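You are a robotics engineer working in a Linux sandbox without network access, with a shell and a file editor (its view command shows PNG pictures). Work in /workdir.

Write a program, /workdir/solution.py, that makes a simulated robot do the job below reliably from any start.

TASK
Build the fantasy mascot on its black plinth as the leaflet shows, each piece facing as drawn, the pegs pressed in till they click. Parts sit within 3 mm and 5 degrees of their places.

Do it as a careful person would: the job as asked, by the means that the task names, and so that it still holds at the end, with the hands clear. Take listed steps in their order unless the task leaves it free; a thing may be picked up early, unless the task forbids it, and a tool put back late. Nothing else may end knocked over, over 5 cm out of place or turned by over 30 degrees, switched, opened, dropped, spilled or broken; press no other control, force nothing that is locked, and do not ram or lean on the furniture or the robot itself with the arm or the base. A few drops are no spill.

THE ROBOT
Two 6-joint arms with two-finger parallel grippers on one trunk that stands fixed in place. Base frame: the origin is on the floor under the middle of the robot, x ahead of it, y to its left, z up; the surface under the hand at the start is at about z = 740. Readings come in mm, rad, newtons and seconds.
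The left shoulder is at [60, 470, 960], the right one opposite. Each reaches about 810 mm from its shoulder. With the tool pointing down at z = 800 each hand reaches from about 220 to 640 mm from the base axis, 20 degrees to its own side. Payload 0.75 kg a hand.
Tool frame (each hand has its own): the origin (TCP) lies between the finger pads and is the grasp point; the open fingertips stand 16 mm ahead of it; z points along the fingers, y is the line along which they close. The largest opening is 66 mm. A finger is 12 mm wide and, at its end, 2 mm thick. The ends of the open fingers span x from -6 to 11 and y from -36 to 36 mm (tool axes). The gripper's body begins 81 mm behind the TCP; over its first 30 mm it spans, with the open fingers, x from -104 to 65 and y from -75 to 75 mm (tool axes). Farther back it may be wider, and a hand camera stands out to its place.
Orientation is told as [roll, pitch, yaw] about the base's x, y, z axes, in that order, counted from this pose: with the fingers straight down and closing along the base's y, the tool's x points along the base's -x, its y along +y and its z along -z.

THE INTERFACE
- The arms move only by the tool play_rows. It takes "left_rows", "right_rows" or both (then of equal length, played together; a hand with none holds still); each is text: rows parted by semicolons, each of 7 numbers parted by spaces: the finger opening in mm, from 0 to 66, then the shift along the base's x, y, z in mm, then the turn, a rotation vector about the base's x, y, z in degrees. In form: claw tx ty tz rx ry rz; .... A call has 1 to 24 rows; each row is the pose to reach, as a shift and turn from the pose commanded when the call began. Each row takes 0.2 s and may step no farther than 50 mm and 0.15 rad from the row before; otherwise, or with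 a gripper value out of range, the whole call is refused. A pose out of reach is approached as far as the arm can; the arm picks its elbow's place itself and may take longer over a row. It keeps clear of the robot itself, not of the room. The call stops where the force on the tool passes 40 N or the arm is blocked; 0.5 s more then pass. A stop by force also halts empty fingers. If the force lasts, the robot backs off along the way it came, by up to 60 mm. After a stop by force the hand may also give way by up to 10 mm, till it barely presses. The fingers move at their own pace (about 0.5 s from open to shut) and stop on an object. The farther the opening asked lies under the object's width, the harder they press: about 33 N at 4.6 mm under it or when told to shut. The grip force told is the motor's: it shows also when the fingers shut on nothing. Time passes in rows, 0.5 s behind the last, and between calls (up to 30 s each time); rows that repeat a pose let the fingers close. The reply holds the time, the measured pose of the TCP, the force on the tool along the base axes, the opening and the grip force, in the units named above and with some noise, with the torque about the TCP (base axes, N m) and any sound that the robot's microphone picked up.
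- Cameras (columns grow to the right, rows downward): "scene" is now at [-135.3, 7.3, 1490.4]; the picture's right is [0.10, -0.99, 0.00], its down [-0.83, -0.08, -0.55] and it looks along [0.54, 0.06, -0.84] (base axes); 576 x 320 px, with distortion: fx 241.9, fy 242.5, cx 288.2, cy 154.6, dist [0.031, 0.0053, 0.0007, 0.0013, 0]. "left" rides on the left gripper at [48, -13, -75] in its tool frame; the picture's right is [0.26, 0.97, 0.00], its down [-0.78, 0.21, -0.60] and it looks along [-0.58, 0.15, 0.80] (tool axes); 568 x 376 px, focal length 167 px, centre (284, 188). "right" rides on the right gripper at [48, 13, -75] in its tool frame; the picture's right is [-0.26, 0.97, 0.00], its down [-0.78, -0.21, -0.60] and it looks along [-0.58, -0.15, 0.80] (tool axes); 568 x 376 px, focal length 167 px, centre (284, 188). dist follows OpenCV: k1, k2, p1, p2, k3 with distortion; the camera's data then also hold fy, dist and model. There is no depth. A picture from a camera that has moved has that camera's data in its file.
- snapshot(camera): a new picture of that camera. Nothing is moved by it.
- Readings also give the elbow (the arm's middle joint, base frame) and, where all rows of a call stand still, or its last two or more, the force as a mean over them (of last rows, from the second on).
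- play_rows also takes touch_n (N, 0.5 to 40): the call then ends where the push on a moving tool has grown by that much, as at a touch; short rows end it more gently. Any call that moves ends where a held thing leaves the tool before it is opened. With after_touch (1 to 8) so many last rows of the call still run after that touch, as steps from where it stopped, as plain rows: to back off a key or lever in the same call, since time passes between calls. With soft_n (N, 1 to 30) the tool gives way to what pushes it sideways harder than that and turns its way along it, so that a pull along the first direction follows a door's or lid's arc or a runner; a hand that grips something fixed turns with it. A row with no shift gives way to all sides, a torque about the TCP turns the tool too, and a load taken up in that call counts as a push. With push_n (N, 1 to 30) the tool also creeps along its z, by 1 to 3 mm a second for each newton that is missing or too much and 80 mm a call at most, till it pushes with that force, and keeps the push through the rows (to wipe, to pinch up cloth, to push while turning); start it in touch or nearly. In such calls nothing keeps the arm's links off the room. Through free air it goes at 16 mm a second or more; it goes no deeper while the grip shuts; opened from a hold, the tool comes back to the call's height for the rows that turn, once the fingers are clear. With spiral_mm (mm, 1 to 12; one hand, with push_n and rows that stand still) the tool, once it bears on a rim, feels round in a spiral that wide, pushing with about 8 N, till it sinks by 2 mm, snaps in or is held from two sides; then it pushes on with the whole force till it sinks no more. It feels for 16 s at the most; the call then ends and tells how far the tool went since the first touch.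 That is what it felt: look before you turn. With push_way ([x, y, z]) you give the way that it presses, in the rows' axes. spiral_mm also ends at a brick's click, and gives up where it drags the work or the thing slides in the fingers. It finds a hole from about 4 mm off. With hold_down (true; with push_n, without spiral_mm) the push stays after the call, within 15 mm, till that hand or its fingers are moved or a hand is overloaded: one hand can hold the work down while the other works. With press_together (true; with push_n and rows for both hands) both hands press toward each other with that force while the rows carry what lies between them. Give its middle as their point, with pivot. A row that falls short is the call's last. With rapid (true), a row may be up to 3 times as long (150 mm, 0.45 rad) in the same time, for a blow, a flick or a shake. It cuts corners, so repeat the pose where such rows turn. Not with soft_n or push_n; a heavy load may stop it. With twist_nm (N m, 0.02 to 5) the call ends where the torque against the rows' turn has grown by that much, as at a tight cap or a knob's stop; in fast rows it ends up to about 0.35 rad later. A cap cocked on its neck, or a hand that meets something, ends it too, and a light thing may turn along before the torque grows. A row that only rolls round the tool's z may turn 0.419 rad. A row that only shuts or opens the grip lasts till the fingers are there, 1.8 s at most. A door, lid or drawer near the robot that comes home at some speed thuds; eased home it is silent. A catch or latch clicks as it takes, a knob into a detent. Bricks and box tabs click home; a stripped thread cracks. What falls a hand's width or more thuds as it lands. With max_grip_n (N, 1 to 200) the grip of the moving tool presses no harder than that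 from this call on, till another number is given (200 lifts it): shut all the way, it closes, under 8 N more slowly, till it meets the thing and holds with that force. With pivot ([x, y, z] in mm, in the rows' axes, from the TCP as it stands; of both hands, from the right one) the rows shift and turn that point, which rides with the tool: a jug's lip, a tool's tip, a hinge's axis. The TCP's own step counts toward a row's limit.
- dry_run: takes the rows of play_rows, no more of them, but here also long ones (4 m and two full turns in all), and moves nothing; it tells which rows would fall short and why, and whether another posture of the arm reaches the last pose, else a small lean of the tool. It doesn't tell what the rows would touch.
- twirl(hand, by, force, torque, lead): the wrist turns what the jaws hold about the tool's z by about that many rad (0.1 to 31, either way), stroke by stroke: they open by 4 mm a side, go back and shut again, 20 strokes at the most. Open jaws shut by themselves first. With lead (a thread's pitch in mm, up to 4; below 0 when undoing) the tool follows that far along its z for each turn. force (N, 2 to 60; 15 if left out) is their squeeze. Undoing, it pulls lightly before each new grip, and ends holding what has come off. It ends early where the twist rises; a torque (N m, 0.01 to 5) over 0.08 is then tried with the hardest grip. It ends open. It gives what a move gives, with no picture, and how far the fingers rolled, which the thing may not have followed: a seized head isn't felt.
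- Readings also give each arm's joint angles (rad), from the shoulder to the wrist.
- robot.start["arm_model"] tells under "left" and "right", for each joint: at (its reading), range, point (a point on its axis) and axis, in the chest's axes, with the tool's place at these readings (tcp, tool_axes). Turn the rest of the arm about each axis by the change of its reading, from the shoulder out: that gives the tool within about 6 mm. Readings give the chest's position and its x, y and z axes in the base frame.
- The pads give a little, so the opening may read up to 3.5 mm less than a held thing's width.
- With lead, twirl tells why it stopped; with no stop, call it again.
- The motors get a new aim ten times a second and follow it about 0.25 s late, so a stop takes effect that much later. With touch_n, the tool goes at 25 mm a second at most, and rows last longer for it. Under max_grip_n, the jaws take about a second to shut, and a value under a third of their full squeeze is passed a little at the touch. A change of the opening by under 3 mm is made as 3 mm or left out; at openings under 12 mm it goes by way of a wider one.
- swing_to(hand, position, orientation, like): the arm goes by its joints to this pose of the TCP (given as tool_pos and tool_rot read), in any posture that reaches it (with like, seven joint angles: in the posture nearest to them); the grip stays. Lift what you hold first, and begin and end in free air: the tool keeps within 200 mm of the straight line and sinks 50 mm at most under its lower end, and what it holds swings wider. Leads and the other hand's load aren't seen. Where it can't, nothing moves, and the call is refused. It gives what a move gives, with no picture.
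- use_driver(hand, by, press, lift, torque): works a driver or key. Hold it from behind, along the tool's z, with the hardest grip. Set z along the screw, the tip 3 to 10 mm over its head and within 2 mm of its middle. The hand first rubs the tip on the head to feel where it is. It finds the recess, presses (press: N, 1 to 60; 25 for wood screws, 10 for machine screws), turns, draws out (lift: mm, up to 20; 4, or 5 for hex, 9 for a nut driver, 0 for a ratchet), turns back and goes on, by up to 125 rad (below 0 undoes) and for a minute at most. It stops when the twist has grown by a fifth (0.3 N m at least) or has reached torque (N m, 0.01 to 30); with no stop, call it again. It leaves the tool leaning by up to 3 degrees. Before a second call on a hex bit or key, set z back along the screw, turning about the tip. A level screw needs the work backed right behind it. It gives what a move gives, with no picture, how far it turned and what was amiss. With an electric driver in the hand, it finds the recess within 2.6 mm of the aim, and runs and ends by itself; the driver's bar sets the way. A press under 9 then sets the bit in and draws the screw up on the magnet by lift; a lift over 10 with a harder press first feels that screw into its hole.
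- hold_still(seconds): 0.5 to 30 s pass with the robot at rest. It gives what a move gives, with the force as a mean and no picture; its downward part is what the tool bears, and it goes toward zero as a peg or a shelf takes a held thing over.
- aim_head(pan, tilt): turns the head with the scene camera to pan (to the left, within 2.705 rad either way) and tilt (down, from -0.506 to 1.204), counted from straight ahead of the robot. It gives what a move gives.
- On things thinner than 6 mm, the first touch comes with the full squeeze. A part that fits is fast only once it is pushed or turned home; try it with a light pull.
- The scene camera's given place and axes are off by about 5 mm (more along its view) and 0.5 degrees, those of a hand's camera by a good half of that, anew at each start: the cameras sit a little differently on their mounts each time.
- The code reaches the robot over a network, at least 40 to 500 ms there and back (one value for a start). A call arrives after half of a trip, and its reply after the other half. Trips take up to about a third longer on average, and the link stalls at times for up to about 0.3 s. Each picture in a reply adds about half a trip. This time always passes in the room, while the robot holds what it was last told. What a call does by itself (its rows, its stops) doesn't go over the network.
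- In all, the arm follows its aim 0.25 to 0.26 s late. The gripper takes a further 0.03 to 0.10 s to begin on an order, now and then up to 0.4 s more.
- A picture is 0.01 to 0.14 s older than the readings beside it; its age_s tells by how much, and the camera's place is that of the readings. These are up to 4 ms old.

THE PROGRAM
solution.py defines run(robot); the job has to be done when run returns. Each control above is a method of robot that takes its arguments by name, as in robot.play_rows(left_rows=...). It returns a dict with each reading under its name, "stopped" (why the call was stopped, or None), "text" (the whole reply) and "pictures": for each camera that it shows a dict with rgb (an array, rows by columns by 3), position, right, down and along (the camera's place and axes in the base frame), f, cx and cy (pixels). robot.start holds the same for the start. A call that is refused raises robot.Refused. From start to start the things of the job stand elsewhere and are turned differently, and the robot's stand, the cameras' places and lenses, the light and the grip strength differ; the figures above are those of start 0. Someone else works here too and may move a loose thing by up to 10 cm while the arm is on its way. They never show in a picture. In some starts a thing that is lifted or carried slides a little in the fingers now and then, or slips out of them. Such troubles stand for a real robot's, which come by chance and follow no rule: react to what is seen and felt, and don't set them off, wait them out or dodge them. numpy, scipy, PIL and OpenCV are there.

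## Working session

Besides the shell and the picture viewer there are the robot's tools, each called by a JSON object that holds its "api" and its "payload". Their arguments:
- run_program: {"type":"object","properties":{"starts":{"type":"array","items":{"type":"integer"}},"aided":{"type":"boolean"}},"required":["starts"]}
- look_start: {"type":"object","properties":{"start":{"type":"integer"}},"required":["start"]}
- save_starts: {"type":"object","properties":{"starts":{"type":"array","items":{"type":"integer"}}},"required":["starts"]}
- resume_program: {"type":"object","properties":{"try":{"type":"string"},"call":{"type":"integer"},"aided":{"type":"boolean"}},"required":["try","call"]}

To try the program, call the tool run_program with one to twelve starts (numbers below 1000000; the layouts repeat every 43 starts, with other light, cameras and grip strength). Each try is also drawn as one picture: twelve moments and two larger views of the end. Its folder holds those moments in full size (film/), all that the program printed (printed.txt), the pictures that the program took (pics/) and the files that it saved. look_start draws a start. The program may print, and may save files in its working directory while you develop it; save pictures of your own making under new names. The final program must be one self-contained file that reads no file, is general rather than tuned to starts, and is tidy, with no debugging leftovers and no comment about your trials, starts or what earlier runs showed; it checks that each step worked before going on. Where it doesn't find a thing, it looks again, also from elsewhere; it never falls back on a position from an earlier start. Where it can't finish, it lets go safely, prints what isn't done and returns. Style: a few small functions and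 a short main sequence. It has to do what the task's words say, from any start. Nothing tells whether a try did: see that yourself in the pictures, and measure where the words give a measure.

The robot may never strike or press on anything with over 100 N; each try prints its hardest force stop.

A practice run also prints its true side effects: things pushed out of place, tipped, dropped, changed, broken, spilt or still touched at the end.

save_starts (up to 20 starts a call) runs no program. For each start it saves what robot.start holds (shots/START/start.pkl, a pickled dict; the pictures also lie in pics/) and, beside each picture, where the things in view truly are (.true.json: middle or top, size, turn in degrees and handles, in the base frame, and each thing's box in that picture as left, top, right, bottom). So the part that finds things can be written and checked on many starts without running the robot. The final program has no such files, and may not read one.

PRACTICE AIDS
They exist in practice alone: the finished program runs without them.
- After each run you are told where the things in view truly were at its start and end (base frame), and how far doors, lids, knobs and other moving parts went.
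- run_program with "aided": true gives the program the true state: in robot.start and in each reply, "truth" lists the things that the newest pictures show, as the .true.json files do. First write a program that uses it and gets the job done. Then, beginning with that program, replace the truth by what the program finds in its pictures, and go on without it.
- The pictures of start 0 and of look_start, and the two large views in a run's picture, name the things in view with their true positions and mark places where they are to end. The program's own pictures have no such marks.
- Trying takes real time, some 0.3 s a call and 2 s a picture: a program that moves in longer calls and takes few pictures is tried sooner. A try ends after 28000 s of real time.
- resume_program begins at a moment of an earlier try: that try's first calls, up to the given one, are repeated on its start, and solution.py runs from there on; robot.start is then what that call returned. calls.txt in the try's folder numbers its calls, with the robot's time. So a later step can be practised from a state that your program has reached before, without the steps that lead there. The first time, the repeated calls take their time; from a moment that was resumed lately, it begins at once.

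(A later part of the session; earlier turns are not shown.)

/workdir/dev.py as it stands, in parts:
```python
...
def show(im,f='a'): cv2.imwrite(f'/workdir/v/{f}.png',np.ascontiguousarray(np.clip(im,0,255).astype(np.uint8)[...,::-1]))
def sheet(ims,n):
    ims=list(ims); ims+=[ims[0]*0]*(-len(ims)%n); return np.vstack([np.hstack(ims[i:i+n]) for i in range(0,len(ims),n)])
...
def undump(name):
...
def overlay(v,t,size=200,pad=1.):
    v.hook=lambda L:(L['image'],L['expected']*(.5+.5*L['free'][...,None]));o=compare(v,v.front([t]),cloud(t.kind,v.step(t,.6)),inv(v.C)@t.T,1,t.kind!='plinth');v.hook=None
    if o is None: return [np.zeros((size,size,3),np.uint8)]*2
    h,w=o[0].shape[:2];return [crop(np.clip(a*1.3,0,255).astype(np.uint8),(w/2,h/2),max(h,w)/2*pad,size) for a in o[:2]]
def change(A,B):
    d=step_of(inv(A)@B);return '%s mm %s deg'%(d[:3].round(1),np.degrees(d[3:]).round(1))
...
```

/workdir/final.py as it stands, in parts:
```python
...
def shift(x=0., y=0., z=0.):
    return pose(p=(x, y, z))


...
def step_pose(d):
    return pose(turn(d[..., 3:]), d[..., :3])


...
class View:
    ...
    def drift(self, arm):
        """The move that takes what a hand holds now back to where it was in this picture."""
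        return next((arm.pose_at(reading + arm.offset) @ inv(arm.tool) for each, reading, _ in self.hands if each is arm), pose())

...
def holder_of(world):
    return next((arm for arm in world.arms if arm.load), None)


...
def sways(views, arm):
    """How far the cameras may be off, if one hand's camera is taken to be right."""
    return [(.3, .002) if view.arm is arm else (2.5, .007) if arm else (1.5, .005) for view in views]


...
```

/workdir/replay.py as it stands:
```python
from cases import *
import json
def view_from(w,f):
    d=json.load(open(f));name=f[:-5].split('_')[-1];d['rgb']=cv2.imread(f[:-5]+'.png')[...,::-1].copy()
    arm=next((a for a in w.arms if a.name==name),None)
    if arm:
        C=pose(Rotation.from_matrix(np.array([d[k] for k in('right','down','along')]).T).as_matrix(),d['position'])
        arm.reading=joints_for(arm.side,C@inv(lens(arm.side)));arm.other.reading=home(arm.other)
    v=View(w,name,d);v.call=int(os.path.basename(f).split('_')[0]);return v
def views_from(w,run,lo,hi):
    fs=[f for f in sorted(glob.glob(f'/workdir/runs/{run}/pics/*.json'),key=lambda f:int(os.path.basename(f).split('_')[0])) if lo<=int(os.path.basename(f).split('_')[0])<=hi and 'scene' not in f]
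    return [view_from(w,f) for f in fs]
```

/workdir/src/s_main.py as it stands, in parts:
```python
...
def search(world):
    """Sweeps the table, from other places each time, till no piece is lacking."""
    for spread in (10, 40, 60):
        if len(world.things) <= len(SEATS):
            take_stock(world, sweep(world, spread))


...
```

View /workdir/v/a.png

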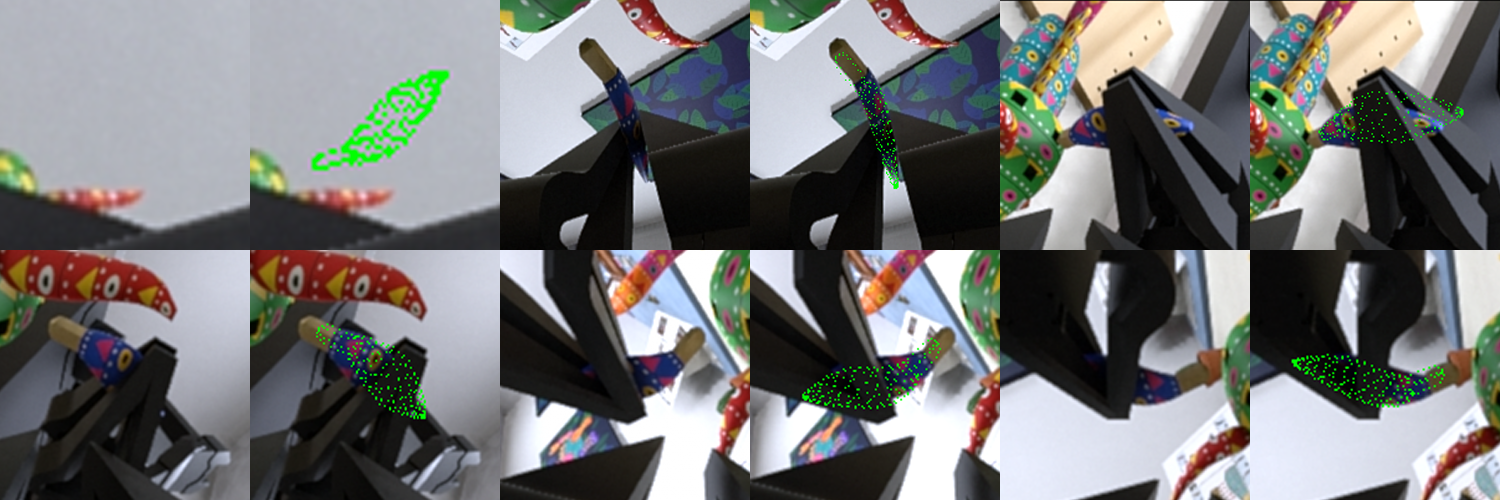

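```bash
cd /workdir; cat src/d_compare.py; cat > t_a.py <<'E'
from replay import *
import dev
dev.say=print
w,M,V=undump('runs/044_start45/trouble_1669.pkl')
arm=holder_of(w);t=arm.load;V=V[-5:];T0=t.T
best=[]
for dz in (0,-3,-5,-7):
  for k in range(3):
    t.T=T0@shift(z=dz)@step_pose(RANDOM.normal(size=6)*[1,1,1,.05,.05,.05])
    r=fit([[t]],V,[(4,.15)],(2,2,1.4,1.4,1,1,.7,.7),sways(V,arm),None,arm);print(dz,r.misfit,r.pixels,change(T0,t.T));best.append((r.misfit[0],t.T))
t.T=min(best,key=lambda b:b[0])[1];T=t.T
ims=[]
for v in V:
    t.T=v.drift(arm)@T
    r=fit([[t]],[v],[(.1,.001)],(1,1,.7),sways([v],arm));print(v.call,r.misfit,r.pixels)
    ims+=overlay(v,t,250)
show(sheet(ims,6))
E
python3 t_a.py
```

```text
# ---------------------------------------------------------------- comparing models with pictures


def blur(image, sigma):
    return cv2.GaussianBlur(image, (0, 0), sigma, borderType=cv2.BORDER_REPLICATE)


def grow(image, size):
    return cv2.dilate(image, np.ones((size, size)))


def shrink(image, size):
    return cv2.erode(image, np.ones((size, size)))


def splat(points, normals, f, centre, shape):
    """Sparse matrix that spreads the visible points over the pixels, and which points these are."""
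    h, w = shape
    z = np.maximum(points[:, 2], 1)
    area = -np.einsum('ij,ij->i', points, normals) * f * f / z ** 3
    u, v = points[:, 0] / z * f + centre[0], points[:, 1] / z * f + centre[1]
    i = np.flatnonzero((area > 0) & (z > 10) & (u > 0) & (u < w - 1) & (v > 0) & (v < h - 1))
    pixel = (v[i] + .5).astype(int) * w + (u[i] + .5).astype(int)
    nearest = np.full(h * w, 1e9, np.float32)
    np.minimum.at(nearest, pixel, z[i])
    i = i[z[i] < nearest[pixel] + 1.5 + 3 * z[i] / f]
    (a, u), (b, v) = np.modf(u[i]), np.modf(v[i])
    shares = np.stack([(1 - a) * (1 - b), a * (1 - b), (1 - a) * b, a * b], 1) * area[i, None]
    pixels = (v * w + u).astype(np.int32)[:, None] + np.array([0, 1, w, w + 1], np.int32)
    return csc_matrix((shares.ravel(), pixels.ravel(), np.arange(len(i) + 1) * 4), (h * w, len(i))), i


def render(model, points, normals, f, centre, shape):
    """Colours, cover, depth and normals of a model."""
    spread, i = splat(points, normals, f, centre, shape)
    sums = spread @ np.c_[model[2][i], unit(normals[i]), points[i, 2], np.ones(len(i), np.float32)]
    sums = sums.reshape(*shape, 8).astype(np.float32)
    cover = np.minimum(sums[..., 7], 1)
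    cover[shrink((cover > .3).astype(np.uint8), 3) > 0] = 1
    means = sums[..., :6] / (sums[..., 7:] + 1e-6)
    depth = np.maximum(blur(sums[..., 6], 1.5) / (blur(sums[..., 7], 1.5) + 1e-9), 10)
    return means[..., :3] * cover[..., None], cover, depth, means[..., 3:]


def shaded(colours, normals, seen, inside):
    """The model's colours, lit from the side that suits the picture."""
    terms = np.dstack([normals, np.ones(inside.shape, np.float32)])
    A = (colours[inside, :, None] * terms[inside, None]).reshape(-1, 4)
    ridge = np.diag([.01, .01, .01, 1e-6]) * (A[:, 3] @ A[:, 3] + 1)
    shade = terms @ np.linalg.solve(A.T @ A + ridge, A.T @ seen[inside].ravel()).astype(np.float32)
    return colours * np.maximum(shade / (np.median(shade[inside]) + 1e-3), .3)[..., None]


def backdrop(image, cover):
    """What lies behind a piece, carried in from the dull pixels round it."""
    top = image.max(2)
    trust = (grow(cover, 3) < .05) * (.01 + np.exp(-((top - image.min(2)) / (top + 10) / .35) ** 2))
    both = np.dstack([image * trust[..., None], trust]).astype(np.float32)
    both = blur(both, 1.5) + .01 * blur(both, 4)
    return both[..., :3] / (both[..., 3:] + 1e-12)


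def light(colours, seen, trust):
    """The model's colours in the shading and the colour cast of the picture."""
    shade = blur((seen * colours).sum(2) * trust, 3) / (blur((colours ** 2).sum(2) * trust, 3) + 1e-3)
    inside = trust > .5
    usual = max(np.median(shade[inside]), .25)
    lit = np.clip(shade, .4 * usual, 2 * usual)[..., None] * colours
    a, b = lit[inside], seen[inside]
    ridge = np.eye(3) * (a * a).sum() * .015
    return lit @ np.linalg.solve(a.T @ a + ridge, a.T @ b + ridge).astype(np.float32)


def pattern_match(expected, seen, inside):
    """Correlation of the fine pattern of two pictures within an area."""
    both = np.dstack([expected, seen, np.ones_like(inside)]) * inside[..., None]
    smooth = blur(both, 2.5)
    fine = (both - smooth * (inside / (smooth[..., 6] + 1e-3))[..., None]).reshape(-1, 7)
    a, b = fine[:, :3].ravel(), fine[:, 3:6].ravel()
    return a @ b / np.sqrt((a @ a) * (b @ b) + 1e-3)


def compare(view, front, model, T, scale, outline=True):
    """Normal equations for a step of the pose T (in the camera's frame), the misfit and the pixel count."""
    R, place = T[:3, :3].astype(np.float32), T[:3, 3].astype(np.float32)
    points = model[0] @ R.T + place
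    image = view.level(scale)
    front = front[scale // 2::scale, scale // 2::scale]
    f, centre = view.f / scale, view.centre / scale - .5
    uv = points[::7, :2] / np.maximum(points[::7, 2:], 10) * f + centre
    low = np.maximum(uv.min(0).astype(int) - 6, 0)
    high = np.minimum(uv.max(0).astype(int) + 7, image.shape[1::-1])
    if (high - low).min() < 10:
        return None
    window = np.s_[low[1]:high[1], low[0]:high[0]]
    image, front, centre = image[window], front[window], centre - low
    colours, cover, depth, normals = render(model, points, model[1] @ R.T, f, centre, front.shape)
    gaudy = grow(vivid(image) * (front < 1e4) * (cover < .3), 5) > 0
    free = (front > depth - 1.5) & (depth > 48) & (outline & ~gaudy | (shrink(cover, 3 if outline else 5) > .99))
    free[:3] = free[-3:] = free[:, :3] = free[:, -3:] = False
    if (cover * free > .9).sum() < 15:
        return None
    behind = backdrop(image, cover)
    colours = shaded(colours, normals, image, cover * free > .9)
    colours, cover, image = blur(colours, .7), blur(cover, .7), blur(image, .7)
    behind *= (1 - cover)[..., None]
    expected = light(colours, image - behind, cover * free) + behind
    level = blur(expected.mean(2), 2)[..., None] + 20
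    residual = (image - expected) / level
    y, x = np.nonzero((cover > .03) & free)
    error = blur((residual ** 2).sum(2) * free, 1)[y, x]
    usual = np.median(error) + 2e-3
    trust = .35 / np.sqrt(usual + error / 3)
    gx, gy = (cv2.Sobel(expected + image, -1, *d, ksize=1)[y, x] / 4 / level[y, x] for d in ((1, 0), (0, 1)))
    ray = np.c_[(x - centre[0]) / f, (y - centre[1]) / f, np.ones(len(x))]
    z = depth[y, x]
    slope = np.stack([gx, gy, -gx * ray[:, :1] - gy * ray[:, 1:2]], 2) * (f / z * trust)[:, None, None] @ R
    J = -np.concatenate([slope, np.cross(((ray * z[:, None] - place) @ R)[:, None], slope)], 2).reshape(-1, 6)
    r = (residual[y, x] * trust[:, None]).ravel()
    if getattr(view, 'hook', 0): return view.hook(locals())  # DEV
    inside = ((cover > .9) & free).astype(np.float32)
    return J.T @ J, J.T @ r, 1 - pattern_match(expected / level, image / level, inside), inside.sum()
0 [0.678] [4526.] [-1.1  1.4 -3.9] mm [-1.2  2.3  6.1] deg
0 [0.604] [4561.] [-1.1  1.5 -4. ] mm [-2.1  2.8  7.5] deg
0 [0.489] [4504.] [-1.3  1.2 -4.2] mm [-0.2  0.8  4.6] deg
-3 [0.521] [4482.] [-1.2  1.4 -4.4] mm [-0.1  1.1  4.5] deg
-3 [0.517] [4471.] [-1.1  1.6 -4.4] mm [-0.3  1.5  5.5] deg
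-3 [0.543] [4492.] [-1.2  1.3 -4.4] mm [0.  1.1 4.1] deg
-5 [0.421] [4312.] [-1.6  0.1 -4.9] mm [0.6 0.8 1.2] deg
-5 [0.559] [4485.] [-0.9  2.  -4.6] mm [-0.7  2.3  6.2] deg
-5 [0.608] [4589.] [-1.   2.1 -4.5] mm [-1.5  2.6  7.4] deg
-7 [0.464] [4345.] [-1.5  0.6 -6. ] mm [0.5 0.7 0.9] deg
-7 [0.504] [4471.] [-1.3  1.3 -4.5] mm [-0.1  1.2  4.7] deg
-7 [0.672] [4646.] [-1.1  2.3 -5.1] mm [-2.2  3.3  8.3] deg
1660 [0.718] [1387.]
1662 [1.085] [929.]
1664 [0.191] [893.]
1667 [0.337] [755.]
1669 [0.292] [519.]
```

View /workdir/v/a.png

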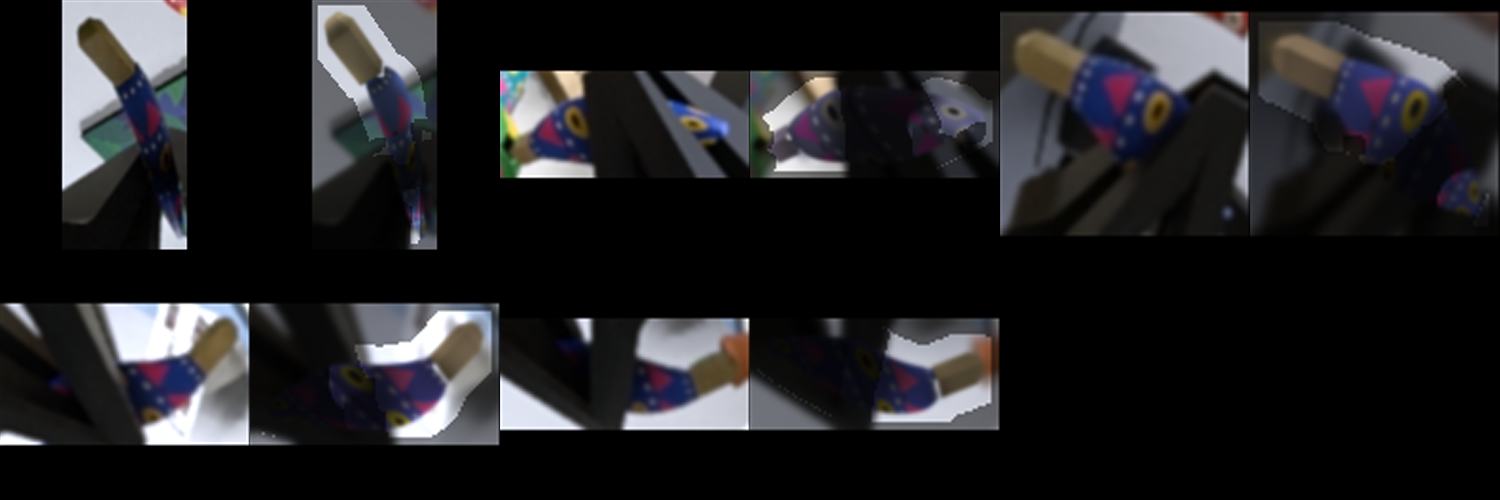

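```bash
cd /workdir; cat src/n_grasp.py src/o_plan.py
```

```text
# ---------------------------------------------------------------- ways to hold a piece

PAD_MIDDLE = 4.
# How far from its middle a heavy piece can be held without swinging.
BALANCE = {'body': 14, 'head': 30}


class Grasps(namedtuple('Grasps', 'G width passage wedge cost skew')):
    """Poses of the tool in a piece's frame, the widths held, the widths that the fingers pass, how much
    the width grows if the fingers slide down, their drawbacks, and how they are turned off square."""

    def take(self, chosen):
        return Grasps(*(field[chosen] for field in self))

    def plus(self, cost):
        return self._replace(cost=self.cost + cost).take(np.isfinite(cost))

    def varied(self, count):
        """The best grasps, no two of them alike."""
        marks = np.c_[self.G[:, :3, 3] / 7, self.G[:, :3, :3].reshape(-1, 9) / .45]
        order, chosen = np.argsort(self.cost), []
        while len(order) and len(chosen) < count:
            chosen.append(order[0])
            order = order[norm(marks[order] - marks[order[0]]) > 1]
        return self.take(np.array(chosen, int))


def fingertips(places):
    """Random poses of the shut hand in which its tips end on places."""
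    bearings, rolls, heights = RANDOM.uniform([-np.pi, -np.pi, .52], [np.pi, np.pi, 1], (len(places), 3)).T
    R = spin(2, bearings) @ spin(1, np.arccos(heights)) @ DOWN @ spin(2, rolls)
    G = pose(R, places + np.outer(np.abs(R[:, 2, :2]) @ [6, 2], UP)) @ shift(-PAD_MIDDLE, 0, -16)
    return Grasps(G, *np.zeros((3, len(G))), 3 - 3 * heights, 0 * places)


def stations(kind):
    """Frames along a piece and its pegs: z runs along it, y is a line for the fingers to close on."""
    part = part_of(kind)
    rings = skin(part, np.linspace(0, 1, 200)[:, None], np.arange(4) * part['repeats'] / 4)
    line, wide = rings[:, ::2].mean(1), max(rings[100, :2] - rings[100, 2:], key=norm)
    length = np.r_[0, np.cumsum(norm(np.diff(line, axis=0)))]
    frames = []
    for i in np.searchsorted(length, np.arange(4, length[-1] - 4, 3 + length[-1] / 25)):
        along = unit(line[i + 1] - line[i - 1])
        for z in [along] + [UP] * int(.5 < along[2] < .97):
            y = unit(np.cross(z, wide))
            frames += list(pose(np.c_[np.cross(y, z), y, z] @ spin(2, np.arange(12) * np.pi / 12), line[i]))
    for x, y, root, tip, _ in part.get('pegs', ()):
        frames += [pose(spin(2, k * np.pi / 2), [x, y, z]) for k in range(2) for z in np.linspace(root, tip, 9)[4:7]]
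    return frames


def pad_spots(margin):
    """Points (x, how far it lies back, z) of a finger's inner face, with a margin round it."""
    z = np.minimum(np.r_[20, 14, 12, 10, 8, 6, 4, 1, -2, -6:-60:-5], 16 + margin)
    x0, x1, back, _ = finger_section(z)
    return np.vstack([np.c_[x0 - margin + (x1 - x0 + 2 * margin) * k, back, z] for k in np.linspace(0, 1, 7)])


def relief(points, cell, places):
    """How far points stand out along +y and along -y at places (x, z)."""
    size = int(240 / cell)
    u, v = np.clip(points[:, ::2] / cell + size / 2 + .5, 0, size - 1).astype(int).T
    maps = np.full((2, size * size), -9, np.float32)
    for side, image in zip((1, -1), maps):
        np.maximum.at(image, v * size + u, side * points[:, 1].astype(np.float32))
    places = (places / cell + size / 2).astype(np.float32)
    return np.array([cv2.remap(image.reshape(size, size), places, None, cv2.INTER_LINEAR) for image in maps])


@lru_cache
def grasps_of(kind):
    """All grasps in which the pads meet a piece squarely."""
    step = 2. if length_of(kind) > 150 else 1.
    angles, depths = np.array(list(product(np.arange(24) * np.pi / 12, (13, 10.5, 7, 2)))).T
    tools = pose(spin(1, angles)) @ pose(p=np.c_[-PAD_MIDDLE + 0 * depths, 0 * depths, -depths])
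    spots = np.array([pad_spots(margin) for margin in (0, 2.5, -2.5, 0)])
    places, found = apply(tools, spots.reshape(-1, 3))[..., ::2], []
    for frame in stations(kind):
        slid = places - np.outer(np.repeat([0, 0, 0, 5], spots.shape[1]), frame[2, :3:2])
        heights = relief(apply(inv(frame), cloud(kind, step)[0]), 1.3 * step, slid).reshape(2, len(tools), 4, -1)
        pad = heights[:, :, 0] - spots[0, :, 1]
        reach, outer, inner, below = np.moveaxis((heights - spots[..., 1]).max(3), 2, 0)
        shares = np.maximum(pad - reach[..., None] + .4, 0)
        touch = shares @ spots[0] / shares.sum(2, keepdims=True)
        width, middle = reach.sum(0), (reach[0] - reach[1]) / 2
        passage = 2 * np.maximum(heights[0, :, :2].max((1, 2)) - middle, heights[1, :, :2].max((1, 2)) + middle)
        cost = (np.maximum(outer - reach, 0) ** 2).sum(0) + (np.maximum(width - inner.sum(0), 0) / .7) ** 2
        cost += (norm(touch[0] - touch[1]) / (2 + width / 8)) ** 2 + (np.maximum(8 - width, 0) / 3) ** 2
        cost += (np.maximum(np.abs(touch[..., 2].mean(0) - 3) - 4, 0) / 7) ** 2
        wedge = (below.sum(0) - width) / 5
        G = frame @ tools @ pose(p=np.outer(middle, [0, 1, 0]))
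        found.append([a[(cost < 3) & (passage < 62)] for a in (G, width, passage, wedge, cost, 0 * G[:, 0, :3])])
    grasps = join(*found)
    tips = apply(inv(grasps.G), hull_of(kind)[::3] + middle_of(kind))
    grasps = grasps.take(~((tips[..., 2] < -60) & (np.abs(tips[..., 0]) < 70)).any(1))
    lever = norm(apply(inv(grasps.G), middle_of(kind))[:, ::2] - [PAD_MIDDLE, 3]) / BALANCE.get(kind, np.inf)
    grasps = grasps.plus(np.where(lever < 2.5, lever ** 2, np.inf))
    grasps = join(grasps, grasps._replace(G=grasps.G @ pose(spin(2, np.pi), [2 * PAD_MIDDLE, 0, 0])))
    from_camera = cKDTree(cloud(kind, 3.)[0]).query(apply(grasps.G, np.array([48, 0, -75])))[0]
    return grasps.plus(short_of(from_camera, 55, 28, 20))


def about_pads(turns):
    return pose(turn(turns), [PAD_MIDDLE, 0, 10]) @ shift(-PAD_MIDDLE, 0, -10)


@lru_cache
def pinches_of(kind):
    """The square grasps, and skewed ones that are good enough to carry a piece a little way."""
    square, count = grasps_of(kind), 20000
    odds = np.exp(-square.cost) / square.width
    grasps = square.take(RANDOM.choice(len(odds), count, p=odds / odds.sum()))
    skew = RANDOM.uniform(-.6, .6, (count, 3)) * [1, 0, 1] * np.minimum(18 / grasps.width, 1)[:, None]
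    G = grasps.G @ pose(p=RANDOM.uniform([-4, 0, -1.5], [4, 0, 0], (count, 3))) @ about_pads(skew)
    points, passages, misses = cloud(kind, 1.2 + length_of(kind) / 120)[0].astype(np.float32), [], []
    for some in np.split(inv(G).astype(np.float32), 200):
        x, y, z = np.moveaxis(some[:, :3, :3] @ points.T + some[:, :3, 3:], 1, 0)
        within = np.minimum(6 + .24 * (16 - z) - np.abs(x - PAD_MIDDLE), 16 - z)
        outer, inner = (np.array([((side * y + np.minimum(z, 0) / 7) * (within > margin)).max(1) for side in (1, -1)])
                        for margin in (-2, 1))
        passages += list(2 * (np.abs(y) * (within > -2)).max(1))
        misses += list(((outer - inner) ** 2).sum(0))
    passage = np.maximum(passages, grasps.passage)
    costs = 1.5 + (norm(skew) / .22) ** 2 + np.array(misses) / 3
    return join(square, grasps._replace(G=G, passage=passage, skew=skew).plus(np.where((costs < 14) & (passage < 62), costs, np.inf)))
# ---------------------------------------------------------------- planning the way of a piece

BACK, RISE, HAND_OVER = 42., 30., 2.5
PLAYS = np.array([8., 5.5, 3.])
Seat = namedtuple('Seat', 'kind host place')
# The leaflet's steps: each piece with the one that it sits on, and its place on that.
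SEATS = [Seat(*row) for row in (
    *[(kind, 'plinth', (x, y, 0)) for kind, x in (('front leg', -44), ('hind leg', 42)) for y in (-17, 17)],
    ('body', 'plinth', (.5, 0, 86.8)),
    *[('spine', 'body', (-29.5 + 19 * k, 0, z)) for k, z in enumerate((34.6, 37.4, 39, 39.6, 36.3))],
    ('tail', 'body', (65.8, 0, 29.7)), ('flame', 'tail', (23.9, 0, 64.9)),
    ('neck', 'body', (-58.1, 0, 30.8)), ('head', 'neck', (-28.1, 0, 58.8)),
    ('left horn', 'head', (5.6, -10, 22.7)), ('right horn', 'head', (5.6, 10, 22.7)),
    ('left ear', 'head', (31.2, -12, 23.8)), ('right ear', 'head', (31.2, 12, 23.8)),
    ('left wing', 'body', (-20.3, -17, 33)), ('right wing', 'body', (-20.3, 17, 33)))]
STEPS = [list(step) for _, step in groupby(SEATS, lambda seat: seat.kind.split()[-1])]
# Where a piece's joint lies in its own frame, if not at the origin.
JOINTS = {'body': (0, 0, -28.6), 'head': (16.4, 0, -18.8)}
# Where the fingertips may press on top of a piece.
SPOTS = {'body': [(-44, 0), (42, 0), (0, 0)], 'head': [(16.4, 0)]}


def host_of(world, seat):
    return next(thing for thing in world.things if thing.kind == seat.host)


def goal_of(world, seat):
    return host_of(world, seat).T @ shift(*seat.place)


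def blueprint(world):
    """The pieces as they will stand in the finished mascot, in the leaflet's order."""
    things = [world.plinth]
    for seat in SEATS:
        host = next(thing for thing in things if thing.kind == seat.host)
        things.append(Thing(seat.kind, host.T @ shift(*seat.place)))
    return things[1:]


def short_of(value, plenty, least, scale):
    """The drawback of a value that is less than plenty; infinite under the least."""
    return np.where(value >= least, (np.maximum(plenty - value, 0) / scale) ** 2, np.inf)


def cheapest(costs, count):
    """The indices of the least of the finite costs."""
    return np.argsort(costs)[:min(np.isfinite(costs).sum(), count)]


def strain(arm, grasps, T, floor=TABLE):
    """The drawback of the postures in which an arm comes to a piece at T, holds it and raises it."""
    tools = T @ grasps.G
    q = arm.joints_for(np.array([tools, tools @ shift(z=-BACK), shift(z=RISE) @ tools]))
    tips = tools[:, 2] @ [PAD_MIDDLE, 0, 16, 1] - np.abs(tools[:, 2, :2] * np.c_[6 + 0 * grasps.width, grasps.passage / 2 + 6]).sum(1)
    return short_of(slack(q).min(0), .25, 0, .15) + short_of(tips - floor, 1.5, -3, 1.5)


def crowding(obstacles, arm, grasps, T, floor=None):
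    """The drawback of the lack of room round a hand at a piece, and the best opening to come or go with.

    At a piece that lies on a floor, the fingers want more play and may brush the neighbours.
    """
    care, least, floor = (1, -3.5, floor) if floor else (.3, 0, TABLE)
    tools = T @ grasps.G
    lane = tools @ pose(p=np.outer([0, -12, -BACK], UP))[:, None]
    openings = np.clip(grasps.passage + 2 * PLAYS[:, None], 12, 66) * (grasps.passage > 0)
    shut = obstacles.gaps(placed(pose(p=np.outer([0, RISE / 2], UP))[:, None] @ tools, padded_hand(grasps.width)), 5, floor - 7)
    gaps = np.array([obstacles.gaps(placed(lane, padded_hand(opening)), 5, floor - 7).min(0) for opening in openings])
    costs = short_of(np.minimum(gaps, shut.min(0)), 5, least, 2.8) + care * short_of(openings - grasps.passage, 16 * (openings > 0), 0, 9)
    q = arm.joints_for(lane[::2])
    rest = np.minimum(obstacles.gaps(forearm_balls(arm.side, q), 25), 4 * trunk_gap(arm, q)).min(0)
    return costs.min(0) + short_of(rest, 25, 5, 20), openings[costs.argmin(0), np.arange(len(tools))]


def leverage(kind, grasps):
    """The drawback of pressing a piece in from beside its joint, from far above it, or where the fingers slide."""
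    lever = apply(grasps.G, np.array([PAD_MIDDLE, 0, 8])) - JOINTS.get(kind, 0)
    aside, above = norm(lever[:, :2]), lever[:, 2] + 8
    return (aside / 22) ** 2 + (np.maximum(aside - .3 * above, 0) / 10) ** 2 + (above / 80) ** 2 + (
        np.clip(.15 - grasps.wedge, 0, .4) / .2) ** 2


def seatable(obstacles, arm, kind, grasps, goal, count):
    """Those grasps in which an arm can seat a piece, with the drawbacks of that added."""
    grasps = grasps.plus(strain(arm, grasps, goal) + leverage(kind, grasps)).varied(count)
    return grasps.plus(crowding(obstacles, arm, grasps, goal)[0]) if len(grasps.cost) else grasps


def liftable(obstacles, arm, thing, grasps, count):
    """Those grasps in which an arm can lift a piece, with the drawbacks of that added."""
    floor = floor_of(thing)
    grasps = grasps.plus(strain(arm, grasps, thing.T, floor)).varied(count)
    return grasps.plus(crowding(obstacles, arm, grasps, thing.T, floor)[0]) if len(grasps.cost) else grasps


def clash(givers, takers):
    """For each pair of grasps, the drawback of both hands holding the piece at once."""
    def fingers(grasps):
        spans = [placed(grasps.G, hand_balls(opening)) for opening in (grasps.width, grasps.passage + 10)]
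        balls = np.concatenate([spans[0], spans[1][:, :-len(PALM)]], 1).astype(np.float32)
        balls[..., 3] += np.minimum(.35 * balls[..., 3], 5)
        return balls
    facing = givers.G[:, :3, 2] @ takers.G[:, :3, 2].T
    gaps, others = np.full(facing.shape, -1.), fingers(takers)
    for i, balls in enumerate(fingers(givers)):
        chosen = others[facing[i] < .5]
        between = cdist(chosen.reshape(-1, 4)[:, :3], balls[:, :3]) - balls[:, 3]
        gaps[i, facing[i] < .5] = (between.min(1).reshape(chosen.shape[:2]) - chosen[..., 3]).min(1)
    return short_of(gaps, 6, 1, 3.5) + short_of(-facing, 0, -.5, .5)


def takers(obstacles, arm, kind, goal, hand_overs):
    """The grasps with which an arm may take over a piece, with the drawbacks of all that follows."""
    grasps = grasps_of(kind)
    found = seatable(obstacles, arm, kind, grasps, goal, 250).varied(40)
    if hand_overs > 1:
        found = join(found, passed_on(grasps.varied(150), takers(obstacles, arm.other, kind, goal, 1)).varied(40))
    return found.plus(np.full(len(found.cost), HAND_OVER))


def passed_on(grasps, following):
    return grasps.plus((clash(grasps, following) + following.cost).min(1, initial=np.inf))


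def join(*lists):
    return Grasps(*(np.concatenate(fields) for fields in zip(*lists)))


def lowest_of(thing):
    points = thing.points()
    return points[points[:, 2].argmin()]


def in_rack(world, points):
    """Which points lie within a rack."""
    return np.any([(points @ planes[:, :3].T + planes[:, 3]).max(-1) < -3
                   for planes in world.blocks()[:len(world.racks)]], 0)


def floor_of(thing):
    """The table's height at a piece."""
    low = lowest_of(thing)[2]
    return low if low < TABLE + 4 else TABLE


def unlike(grasps, tried):
    """The grasps with a drawback for being like ones that were tried."""
    return grasps.plus(sum(np.exp(-norm(grasps.G[:, :3, 3] - G[:3, 3]) ** 2 / 200 - norm(grasps.G[:, :3, 2] - G[:3, 2]) ** 2)
                           * 3 * (grasps.G[:, :3, 1] @ G[:3, 1]) ** 2 for G in tried) + 0 * grasps.cost)


def plan_picks(world, thing, goal, tried=()):
    """Ways to pick a piece up, each as its drawback, the arm and the grasp."""
    obstacles, floor, plans = Obstacles(world, [thing]), floor_of(thing), []
    for hand_overs, arm in product((0, 1, 2), world.arms):
        if min([plan[0] for plan in plans], default=np.inf) < hand_overs * HAND_OVER + 1.5:
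            break
        grasps = grasps_of(thing.kind)
        grasps = unlike(grasps.plus(2 * grasps.cost * in_rack(world, lowest_of(thing))), tried)
        grasps = grasps.plus(strain(arm, grasps, thing.T, floor))
        if hand_overs == 0:
            grasps = seatable(obstacles, arm, thing.kind, grasps, goal, 200)
        grasps = grasps.varied(200)
        if len(grasps.cost):
            grasps = grasps.plus(crowding(obstacles, arm, grasps, thing.T, floor)[0]).varied(30)
        if hand_overs and len(grasps.cost):
            grasps = passed_on(grasps, takers(obstacles, arm.other, thing.kind, goal, hand_overs))
        plans += [(grasps.cost[i], arm, grasps.take([i]), hand_overs) for i in np.argsort(grasps.cost)[:4]]
    return sorted(plans, key=lambda plan: plan[0])
```

```bash
cd /workdir; cat > t_b.py <<'E'
import re,glob
for f in sorted(glob.glob('runs/04[34]_*/say.txt'))+sorted(glob.glob('runs/039_*/say.txt')):
    L=open(f).read().split('\n');n=0;kind=''
    for i,l in enumerate(L):
        if 'PLAN' in l: kind=l.split('PLAN')[1].split('(')[0]
        if ' down [' in l:
            n+=1;j=i+1
            while j<len(L) and ' seen [' not in L[j]: j+=1
            ms=[re.search(r'measure \[(.*?)\] \[(.*?)\]',x) for x in L[i:j] if 'measure' in x]
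            if not ms: continue
            m=[float(x) for x in ms[-1][1].split()];p=[float(x) for x in ms[-1][2].split()]
            if max(m)>.38 or min(p)<60: print(f.split('/')[1],l[:12],kind,len(ms),m,p,[x[:60] for x in L[j:j+25] if 'PRESSED' in x][:1],[x[-2:] for x in L[j:j+25] if 'PRESSED' in x][:1])
    print(f,n)
E
python3 t_b.py; cat src/k_move.py
```

```text
runs/043_start43/say.txt 4
043_start48 [840 104]     hind leg  2 [0.212, 0.501] [7244.0, 27358.0] ['[856 107]   PRESSED 24.0 of 34 [-0.13 -0.01 -1.  ] [ 0.3  0.'] [' 1']
043_start48 [966 131]     body  1 [0.177, 1.0] [8477.0, 0.0] ['[976 132]   PRESSED 18.0 of 18 [-0. -0. -1.] [ 0.1 -0.2  0.1'] [' 0']
043_start48 [1070 149]    spine  2 [0.66, 0.144] [1506.0, 13814.0] ['[1120 158]   PRESSED 18.0 of 22 [-0.13 -0.12 -1.  ] [ 0.6  0'] [' 1']
043_start48 [5485 775]    left ear  2 [0.474, 0.444] [1629.0, 28487.0] ['[5495 777]   PRESSED 16.0 of 22 [-0.07  0.13 -1.  ] [-0.7  0'] [' 1']
runs/043_start48/say.txt 19
044_start44 [1001 189]    front leg  2 [0.154, 0.438] [6861.0, 10414.0] ['[1010 191]   PRESSED 14.0 of 21 [ 0.06  0.08 -1.  ] [-0.2  0'] [' 1']
044_start44 [2293 403]    right horn  2 [0.167, 0.387] [2513.0, 12865.0] ['[2308 406]   PRESSED 24.0 of 30 [-0.12 -0.2  -1.  ] [-0.7 -0'] [' 1']
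runs/044_start44/say.txt 20
044_start45 [2560 465]    right ear  2 [0.917, 0.342] [1519.0, 7104.0] ['[2572 467]   PRESSED 22.0 of 23 [-0.27  0.01 -1.  ] [-0.5  0'] [' 0']
044_start45 [3419 642]    left ear  2 [0.721, 0.179] [1381.0, 6702.0] ['[3425 644]   PRESSED 12.0 of 28 [ 0.01 -0.02 -1.  ] [-0.   0'] [' 1']
runs/044_start45/say.txt 19
039_start0 [710 99]   d  front leg  2 [0.2, 0.48] [5785.0, 16077.0] ['[720 103]   PRESSED 16.0 of 16 [-0.5 -0.4 -0.4] [-0.5 -1.1 1'] [' 0']
039_start0 [836 129]     body  2 [0.158, 0.502] [50207.0, 13034.0] ['[846 134]   PRESSED 14.0 of 14 [-0.1  0.2 -0.1] [-4.7  3.6  '] [' 0']
039_start0 [943 161]     spine  2 [0.67, 0.115] [701.0, 26270.0] ['[949 164]   PRESSED 12.0 of 23 [ 0.3  0.  -1.1] [10.8 11.5 1'] [' 1']
039_start0 [1023 178]    spine  2 [0.411, 0.191] [551.0, 35884.0] ['[1032 181]   PRESSED 16.0 of 25 [ 0.1  0.  -1. ] [ 6.1  4.3 '] [' 1']
039_start0 [1989 295]    left ear  2 [0.645, 0.239] [1225.0, 8041.0] ['[1998 296]   PRESSED 18.0 of 28 [-0.1 -0.1 -1.9] [ 0.5 -2.  '] [' 1']
runs/039_start0/say.txt 19
039_start32 [848 225]     body  2 [0.633, 0.148] [64145.0, 10311.0] ['[867 236]   PRESSED 20.0 of 20 [ 0.4  0.2 -1.1] [ 1.5 -1.  1'] [' 0']
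039_start32 [1519 442]    spine  2 [0.443, 0.136] [555.0, 25873.0] ['[1553 448]   PRESSED 14.0 of 20 [-0.  -0.1 -1.3] [ 2.1  1.4 '] [' 1']
039_start32 [3354 719]    left wing  2 [0.42, 0.165] [21873.0, 16251.0] ['[3367 725]   PRESSED 20.0 of 21 [-3.7  0.  -0.9] [-1.5  6.5 '] [' 0']
runs/039_start32/say.txt 19
# ---------------------------------------------------------------- keeping clear


def placed(T, balls):
    """Balls (x, y, z, radius) carried by poses."""
    centres = apply(T, balls[..., :3])
    return np.concatenate([centres, np.broadcast_to(balls[..., 3:], centres.shape[:-1] + (1,))], -1)


def padded_hand(opening):
    """The hand's balls with a margin that grows away from the fingertips."""
    balls = hand_balls(opening)
    balls[..., 3] += .035 * np.clip(10 - balls[..., 2], 0, 130)
    return balls


def forearm_balls(side, q):
    points = chain(side, q)[1]
    share = np.linspace(.15, 1, 6)[:, None]
    centres = points[..., 3:4, :] * (1 - share) + points[..., 2:3, :] * share
    return np.concatenate([centres, np.full_like(centres[..., :1], 38)], -1)


def trunk_gap(arm, q):
    """How far a hand stays, by its readings, from the zone that the robot keeps free round its cart and its arms' feet."""
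    rail = np.c_[box((-18, 18), (-75, 75), (-80, -110)), np.full(8, 6)]
    x, y, z, radius = np.moveaxis(placed(chain(arm.side, q - arm.offset)[0], np.r_[PALM, rail, [[0, 0, 0, 20]]]), -1, 0)
    sides = np.array([[x - 175, z - 833], [np.hypot(x - 14, np.abs(y) - 470) - 147, z - 889]])
    return (np.hypot(*np.maximum(sides, 0).swapaxes(0, 1)).min(0) - radius).min(-1)


@lru_cache
def piece_balls(kind):
    points = cloud(kind, 3.)[0]
    points = points[np.unique(np.floor(points / (12 if kind == 'body' else 6)), axis=0, return_index=True)[1]]
    return np.c_[points, np.ones(len(points))]


def ball_skins(balls):
    skins = []
    for *centre, radius in balls:
        k = np.arange(int(min(8 + 4 * radius, 120))) + .5
        z = 1 - 2 * k / len(k)
        skins.append(centre + radius * np.c_[np.sqrt(1 - z * z) * np.cos(2.4 * k), np.sqrt(1 - z * z) * np.sin(2.4 * k), z])
    return np.vstack(skins)


class Obstacles:
    """The room as it is now, less some things, with some arms in it and with things that are yet to come."""

    def __init__(self, world, without=(), arms=(), coming=()):
        points = [thing.points() for thing in [*world.things[1:], *coming] if thing not in without]
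        for arm in arms:
            points += [ball_skins(np.r_[placed(arm.tool, hand_balls(arm.claw if arm.load is None else arm.opening)),
                                        forearm_balls(arm.side, arm.q)])]
        self.tree = cKDTree(np.vstack(points + [world.clutter, np.zeros(3)]), balanced_tree=False)
        self.solids = world.blocks() + [planes_of(leaflet_corners(world.leaflet))]
        self.walls = np.maximum(np.abs(world.extent[:, 1]) + 135, 605)

    def gaps(self, balls, limit, table=TABLE):
        """The least clearance of each set of balls, counted up to a limit."""
        centres, radii = np.nan_to_num(balls[..., :3]), balls[..., 3]
        gaps = np.min([centres[..., 2] - table, centres[..., 1] + self.walls[0], self.walls[1] - centres[..., 1]], 0)
        for planes in self.solids:
            gaps = np.minimum(gaps, (centres @ planes[:, :3].T + planes[:, 3]).max(-1))
        for chosen in (radii < 6, (radii >= 6) & (radii < 20), radii >= 20):
            if chosen.any():
                near = self.tree.query(centres[chosen], distance_upper_bound=radii[chosen].max() + limit)[0]
                gaps[chosen] = np.minimum(gaps[chosen], near)
        return np.minimum((gaps - radii).min(-1), limit)

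    def room(self, arm, q, limit=25):
        """The clearance of an arm and its load at joint angles."""
        T = arm.pose_at(q)
        balls = padded_hand(arm.claw) if arm.load is None else np.r_[
            padded_hand(arm.opening), placed(arm.grip, piece_balls(arm.load.kind))]
        gaps = self.gaps(np.concatenate([placed(T, balls), forearm_balls(arm.side, q)], -2), limit)
        return np.minimum(gaps, 4 * trunk_gap(arm, q))


def effort(q, other):
    """About how many rows a move between joint angles takes."""
    return norm((q - other) * [11, 11, 9, 5, 5, 5])


def peril(places):
    """The drawback of carrying a piece high up or near the table's edges."""
    x, y, z = np.moveaxis(places, -1, 0)
    return np.maximum(z - TABLE - 60, 0) / 100 + (np.maximum(370 - x, 0) / 60) ** 2 + (np.maximum(np.abs(y) - 450, 0) / 60) ** 2


def subdivided(ways):
    steps = np.linspace(ways[:, :-1], ways[:, 1:], 4, endpoint=False, axis=2)
    return np.concatenate([steps.reshape(len(ways), -1, ways.shape[-1]), ways[:, -1:]], 1)


def carrying(arm, ways):
    """The ways and their likes on which the load goes in straight lines, the safest for the load first."""
    ways, count = subdivided(ways), len(ways)
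    lifts = RANDOM.uniform(0, 1, (count, 1, 1)) * RANDOM.uniform([-50, -50, 0], [70, 50, 160], (count, 4, 3))
    tips = subdivided(arm.pose_at(ways[0, [0, 0, -1, -1]])[:, :3, 3] + lifts * np.c_[[0, 1, 1, 0]])
    bent = ways.copy()
    for _ in range(8):
        bent[:, 1:-1, :3] = arm.joints_for(pose(arm.pose_at(bent)[..., :3, :3], tips))[:, 1:-1, :3]
    ways = np.r_[ways, bent[(slack(bent[:, 1:-1]) > -.03).all(1)]]
    costs = effort(ways[:, 1:], ways[:, :-1]) * (1 + 2 * peril(arm.pose_at((ways[:, 1:] + ways[:, :-1]) / 2)[..., :3, 3]))
    return ways[costs.sum(1).argsort()]


def route(obstacles, arm, goal):
    """A free way in joint space: straight, over the top, or by a random detour. None if there is none."""
    start, rise = arm.q, np.array([0, -1., 0, 0, 0, 0])
    ends = obstacles.room(arm, np.array([start, goal]))
    ways = [[start, start + a * rise, goal + b * rise, goal] for a, b in product((0, .1, .22, .4, .7), repeat=2)]
    for _ in range(150):
        a, b = RANDOM.normal(size=(2, 6)) * [.2, .2, .2, .5, .4, .5] * RANDOM.uniform(.2, 1.3)
        ways.append([start, np.clip(start + a + .15 * rise, LOWEST, HIGHEST),
                     np.clip(goal + b + .15 * rise, LOWEST, HIGHEST), goal])
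    ways = np.array(ways)
    for way in carrying(arm, ways) if arm.load else ways[effort(ways[:, 1:], ways[:, :-1]).sum(1).argsort()]:
        for pace in (1.5, .25):
            steps = row_steps(arm.side, way, pace)
            tips = arm.pose_at(np.r_[[start], steps])[:, :3, 3]
            gone = np.cumsum(norm(np.diff(tips, axis=0)))
            needed = np.minimum(20, np.minimum(ends[0] + .2 * gone, ends[1] + .2 * (gone[-1] - gone)) - 4)
            if (obstacles.room(arm, steps) < needed).any():
                break
        else:
            return way


# ---------------------------------------------------------------- steering the soft arms

STIFFNESS = np.array([85., 285, 255, 60, 90, 15])


def lead(side, q, motion):
    """By how much the aims must lead the joints to make up for sag and for friction against a motion."""
    T, points, axes = chain(side, q)
    elbow, wrist = points[..., 2, :], points[..., 3, :]
    masses = (1, 7.8, .8 * elbow + .2 * points[..., 0, :]), (2, 7.4, .4 * elbow + .6 * wrist), (
        5, 8.8, wrist + 110 * T[..., :3, 2] - 8 * T[..., :3, 0])
    load = sum(force / 1000 * (np.cross(middle[..., None, :] - points, -UP) * axes).sum(-1) * (np.arange(6) <= last)
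               for last, force, middle in masses)
    band = np.array([2.7, 4, 7.7, 4.3, 3.5, 3.5]) + np.array([0, 1.25, 0, 0, 0, 0]) * np.abs(load)
    return (band * np.tanh(motion / .002) - np.array([0, 2.35, 2.2, 9, 2, 0]) * load) / 1000


def resting_aim(arm, q):
    return q - arm.offset + lead(arm.side, q, 0)


def aims_along(arm, way, pace=1.):
    """The rows' aims that take an arm along a way of true joint angles."""
    dense = [np.linspace(a, b, 6)[1:] for a, b in zip(way, way[1:])]
    motion = np.repeat(np.diff(way, axis=0), 5, axis=0)
    dense = np.vstack(dense)
    aims = dense - arm.offset + lead(arm.side, dense, motion) + arm.trim
    return row_steps(arm.side, np.r_[[arm.aim], aims], pace)


def check_hold(arm):
    if arm.opening < 1.5:
        raise Trouble('the %s has slid to the end of the fingers' % arm.load.kind)


def follow(ways, pace=1., still=False, **options):
    """Moves arms along their ways. With still, the aims end where friction holds the joints best."""
    aims = {arm: aims_along(arm, way, pace) for arm, way in ways.items()}
    if still:
        for arm, way in ways.items():
            middle = resting_aim(arm, way[-1]) + arm.trim
            aims[arm] = np.r_[aims[arm], [aims[arm][-1]] * 2, [middle]]
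    reply = play(aims, rest=0 if still else 1, **options)
    for arm, way in ways.items(): note_move(arm, way, still)  # DEV
    for arm in next(iter(ways)).world.arms:
        if arm.load and '%s hand): the held thing left' % arm.name in reply['text']:
            kind, arm.load = arm.load.kind, None
            raise Trouble('the %s slipped out of the fingers' % kind)
    if cut_short(reply):
        raise Stopped('the arm was stopped')


def straight(arm, *poses):
    """The way on which the tool goes from pose to pose in straight lines."""
    way, here = [arm.q], arm.tool
    for T in poses:
        count = int(norm(T[:3, 3] - here[:3, 3]) / 15) + 1
        step = step_of(inv(here) @ T)
        way += list(arm.joints_for(here @ step_pose(np.linspace(0, 1, count + 1)[1:, None] * step)))
        here = T
    if slack(np.array(way[1:])).min() < -.12 or np.abs(np.diff(way, axis=0)).max() > .6:
        raise Trouble('a pose is out of reach')
    return np.array(way)


def glide(arm, *poses, pace=.5, still=False, **options):
    follow({arm: straight(arm, *poses)}, pace, still, **options)


def home(arm):
    """Joint angles at which an arm is out of the way; with a load it stays low over the table."""
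    places = [[450, 380 * arm.side, z] for z in (850, 900, 950)] + [[330, 480 * arm.side, 1010]]
    q = arm.joints_for(pose(spin(1, -.5) @ DOWN, places))
    return q[np.r_[Obstacles(arm.world, [arm.load]).room(arm, q[:-1]) > 24, True].argmax() if arm.load else -1]


def arm_balls(arm, q):
    return np.concatenate([placed(arm.pose_at(q), hand_balls(66.)), forearm_balls(arm.side, q)], -2)


def between(balls, others):
    return (cdist(balls[:, :3], others[:, :3]) - balls[:, 3:] - others[:, 3]).min()


def make_room(world, arm, *postures):
    """Sends the other arm home if it is near where an arm has to go."""
    other = arm.other
    if min(between(arm_balls(arm, q), arm_balls(other, other.q)) for q in postures) < 70:
        travel(world, other, home(other))


def free_way(world, arm, goal):
    """A free way to joint angles; the other arm makes room if it has to."""
    way = route(Obstacles(world, [arm.load], [arm.other]), arm, goal)
    if way is None and effort(arm.other.q, home(arm.other)) > 1:
        aside = route(Obstacles(world, [arm.other.load], [arm]), arm.other, home(arm.other))
        if aside is not None:
            follow({arm.other: aside})
            way = route(Obstacles(world, [arm.load], [arm.other]), arm, goal)
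    if way is None:
        raise Trouble('there is no free way')
    return way


def travel(world, arm, goal, still=False):
    """Takes an arm to joint angles. After a stop it backs off, and goes on more slowly."""
    arm.trim, way = np.zeros(6), free_way(world, arm, goal)
    try:
        follow({arm: way}, still=still)
    except Stopped:
        steps = np.r_[way[:1], row_steps(arm.side, way)]
        follow({arm: np.array([arm.q, steps[max(effort(steps, arm.q).argmin() - 2, 0)]])}, .4)
        follow({arm: free_way(world, arm, goal)}, .4, still)
    if arm.astray or norm(arm.tool[:3, 3] - arm.pose_at(goal)[:3, 3]) > 17:
        say('ASTRAY', arm.name, arm.astray, change(arm.pose_at(goal), arm.tool))  # DEV
        arm.resync()


def viewpoints(obstacles, arm, target, distances, lowest=.5, count=1500, room=18):
    """Free joint angles at which the camera has a point in the clear part of its picture, and the lines of sight."""
    bearing, height = RANDOM.uniform([-np.pi, np.sin(lowest)], [np.pi, 1], (count, 2)).T
    R = spin(2, bearing) @ spin(1, np.arccos(height)) @ DOWN @ spin(2, RANDOM.uniform(-np.pi, np.pi, count))
    sight = R @ unit(np.array([-.1, .05 * arm.side, 1]))
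    eye = target - sight * RANDOM.uniform(*distances, (count, 1))
    q = arm.joints_for(pose(R, eye - R @ arm.lens[:3, 3]))
    keep = np.flatnonzero(slack(q) > .05)
    keep = keep[obstacles.room(arm, q[keep], room + 1) > room]
    return q[keep], sight[keep]


def look_at(world, arms, target, distances, sights=()):
    """A picture of a point by the arm that gets there most easily, from another side than the given lines of sight."""
    options = []
    for arm in arms:
        q, sight = viewpoints(Obstacles(world, [arm.load]), arm, target, distances, .75)
        costs = effort(q, arm.q) + 4 * sight[:, 2] + sum(30 * np.maximum(.6 - norm(sight - old), 0) for old in sights)
        options += [(costs[i] + 3 * np.abs(q[i, 0]), arm, q[i]) for i in np.argsort(costs)[:3]]
    for _, arm, q in sorted(options, key=lambda option: option[0]):
        with suppress(Trouble):
            make_room(world, arm, q)
            travel(world, arm, q)
            return snapshot(world, arm.name)
```

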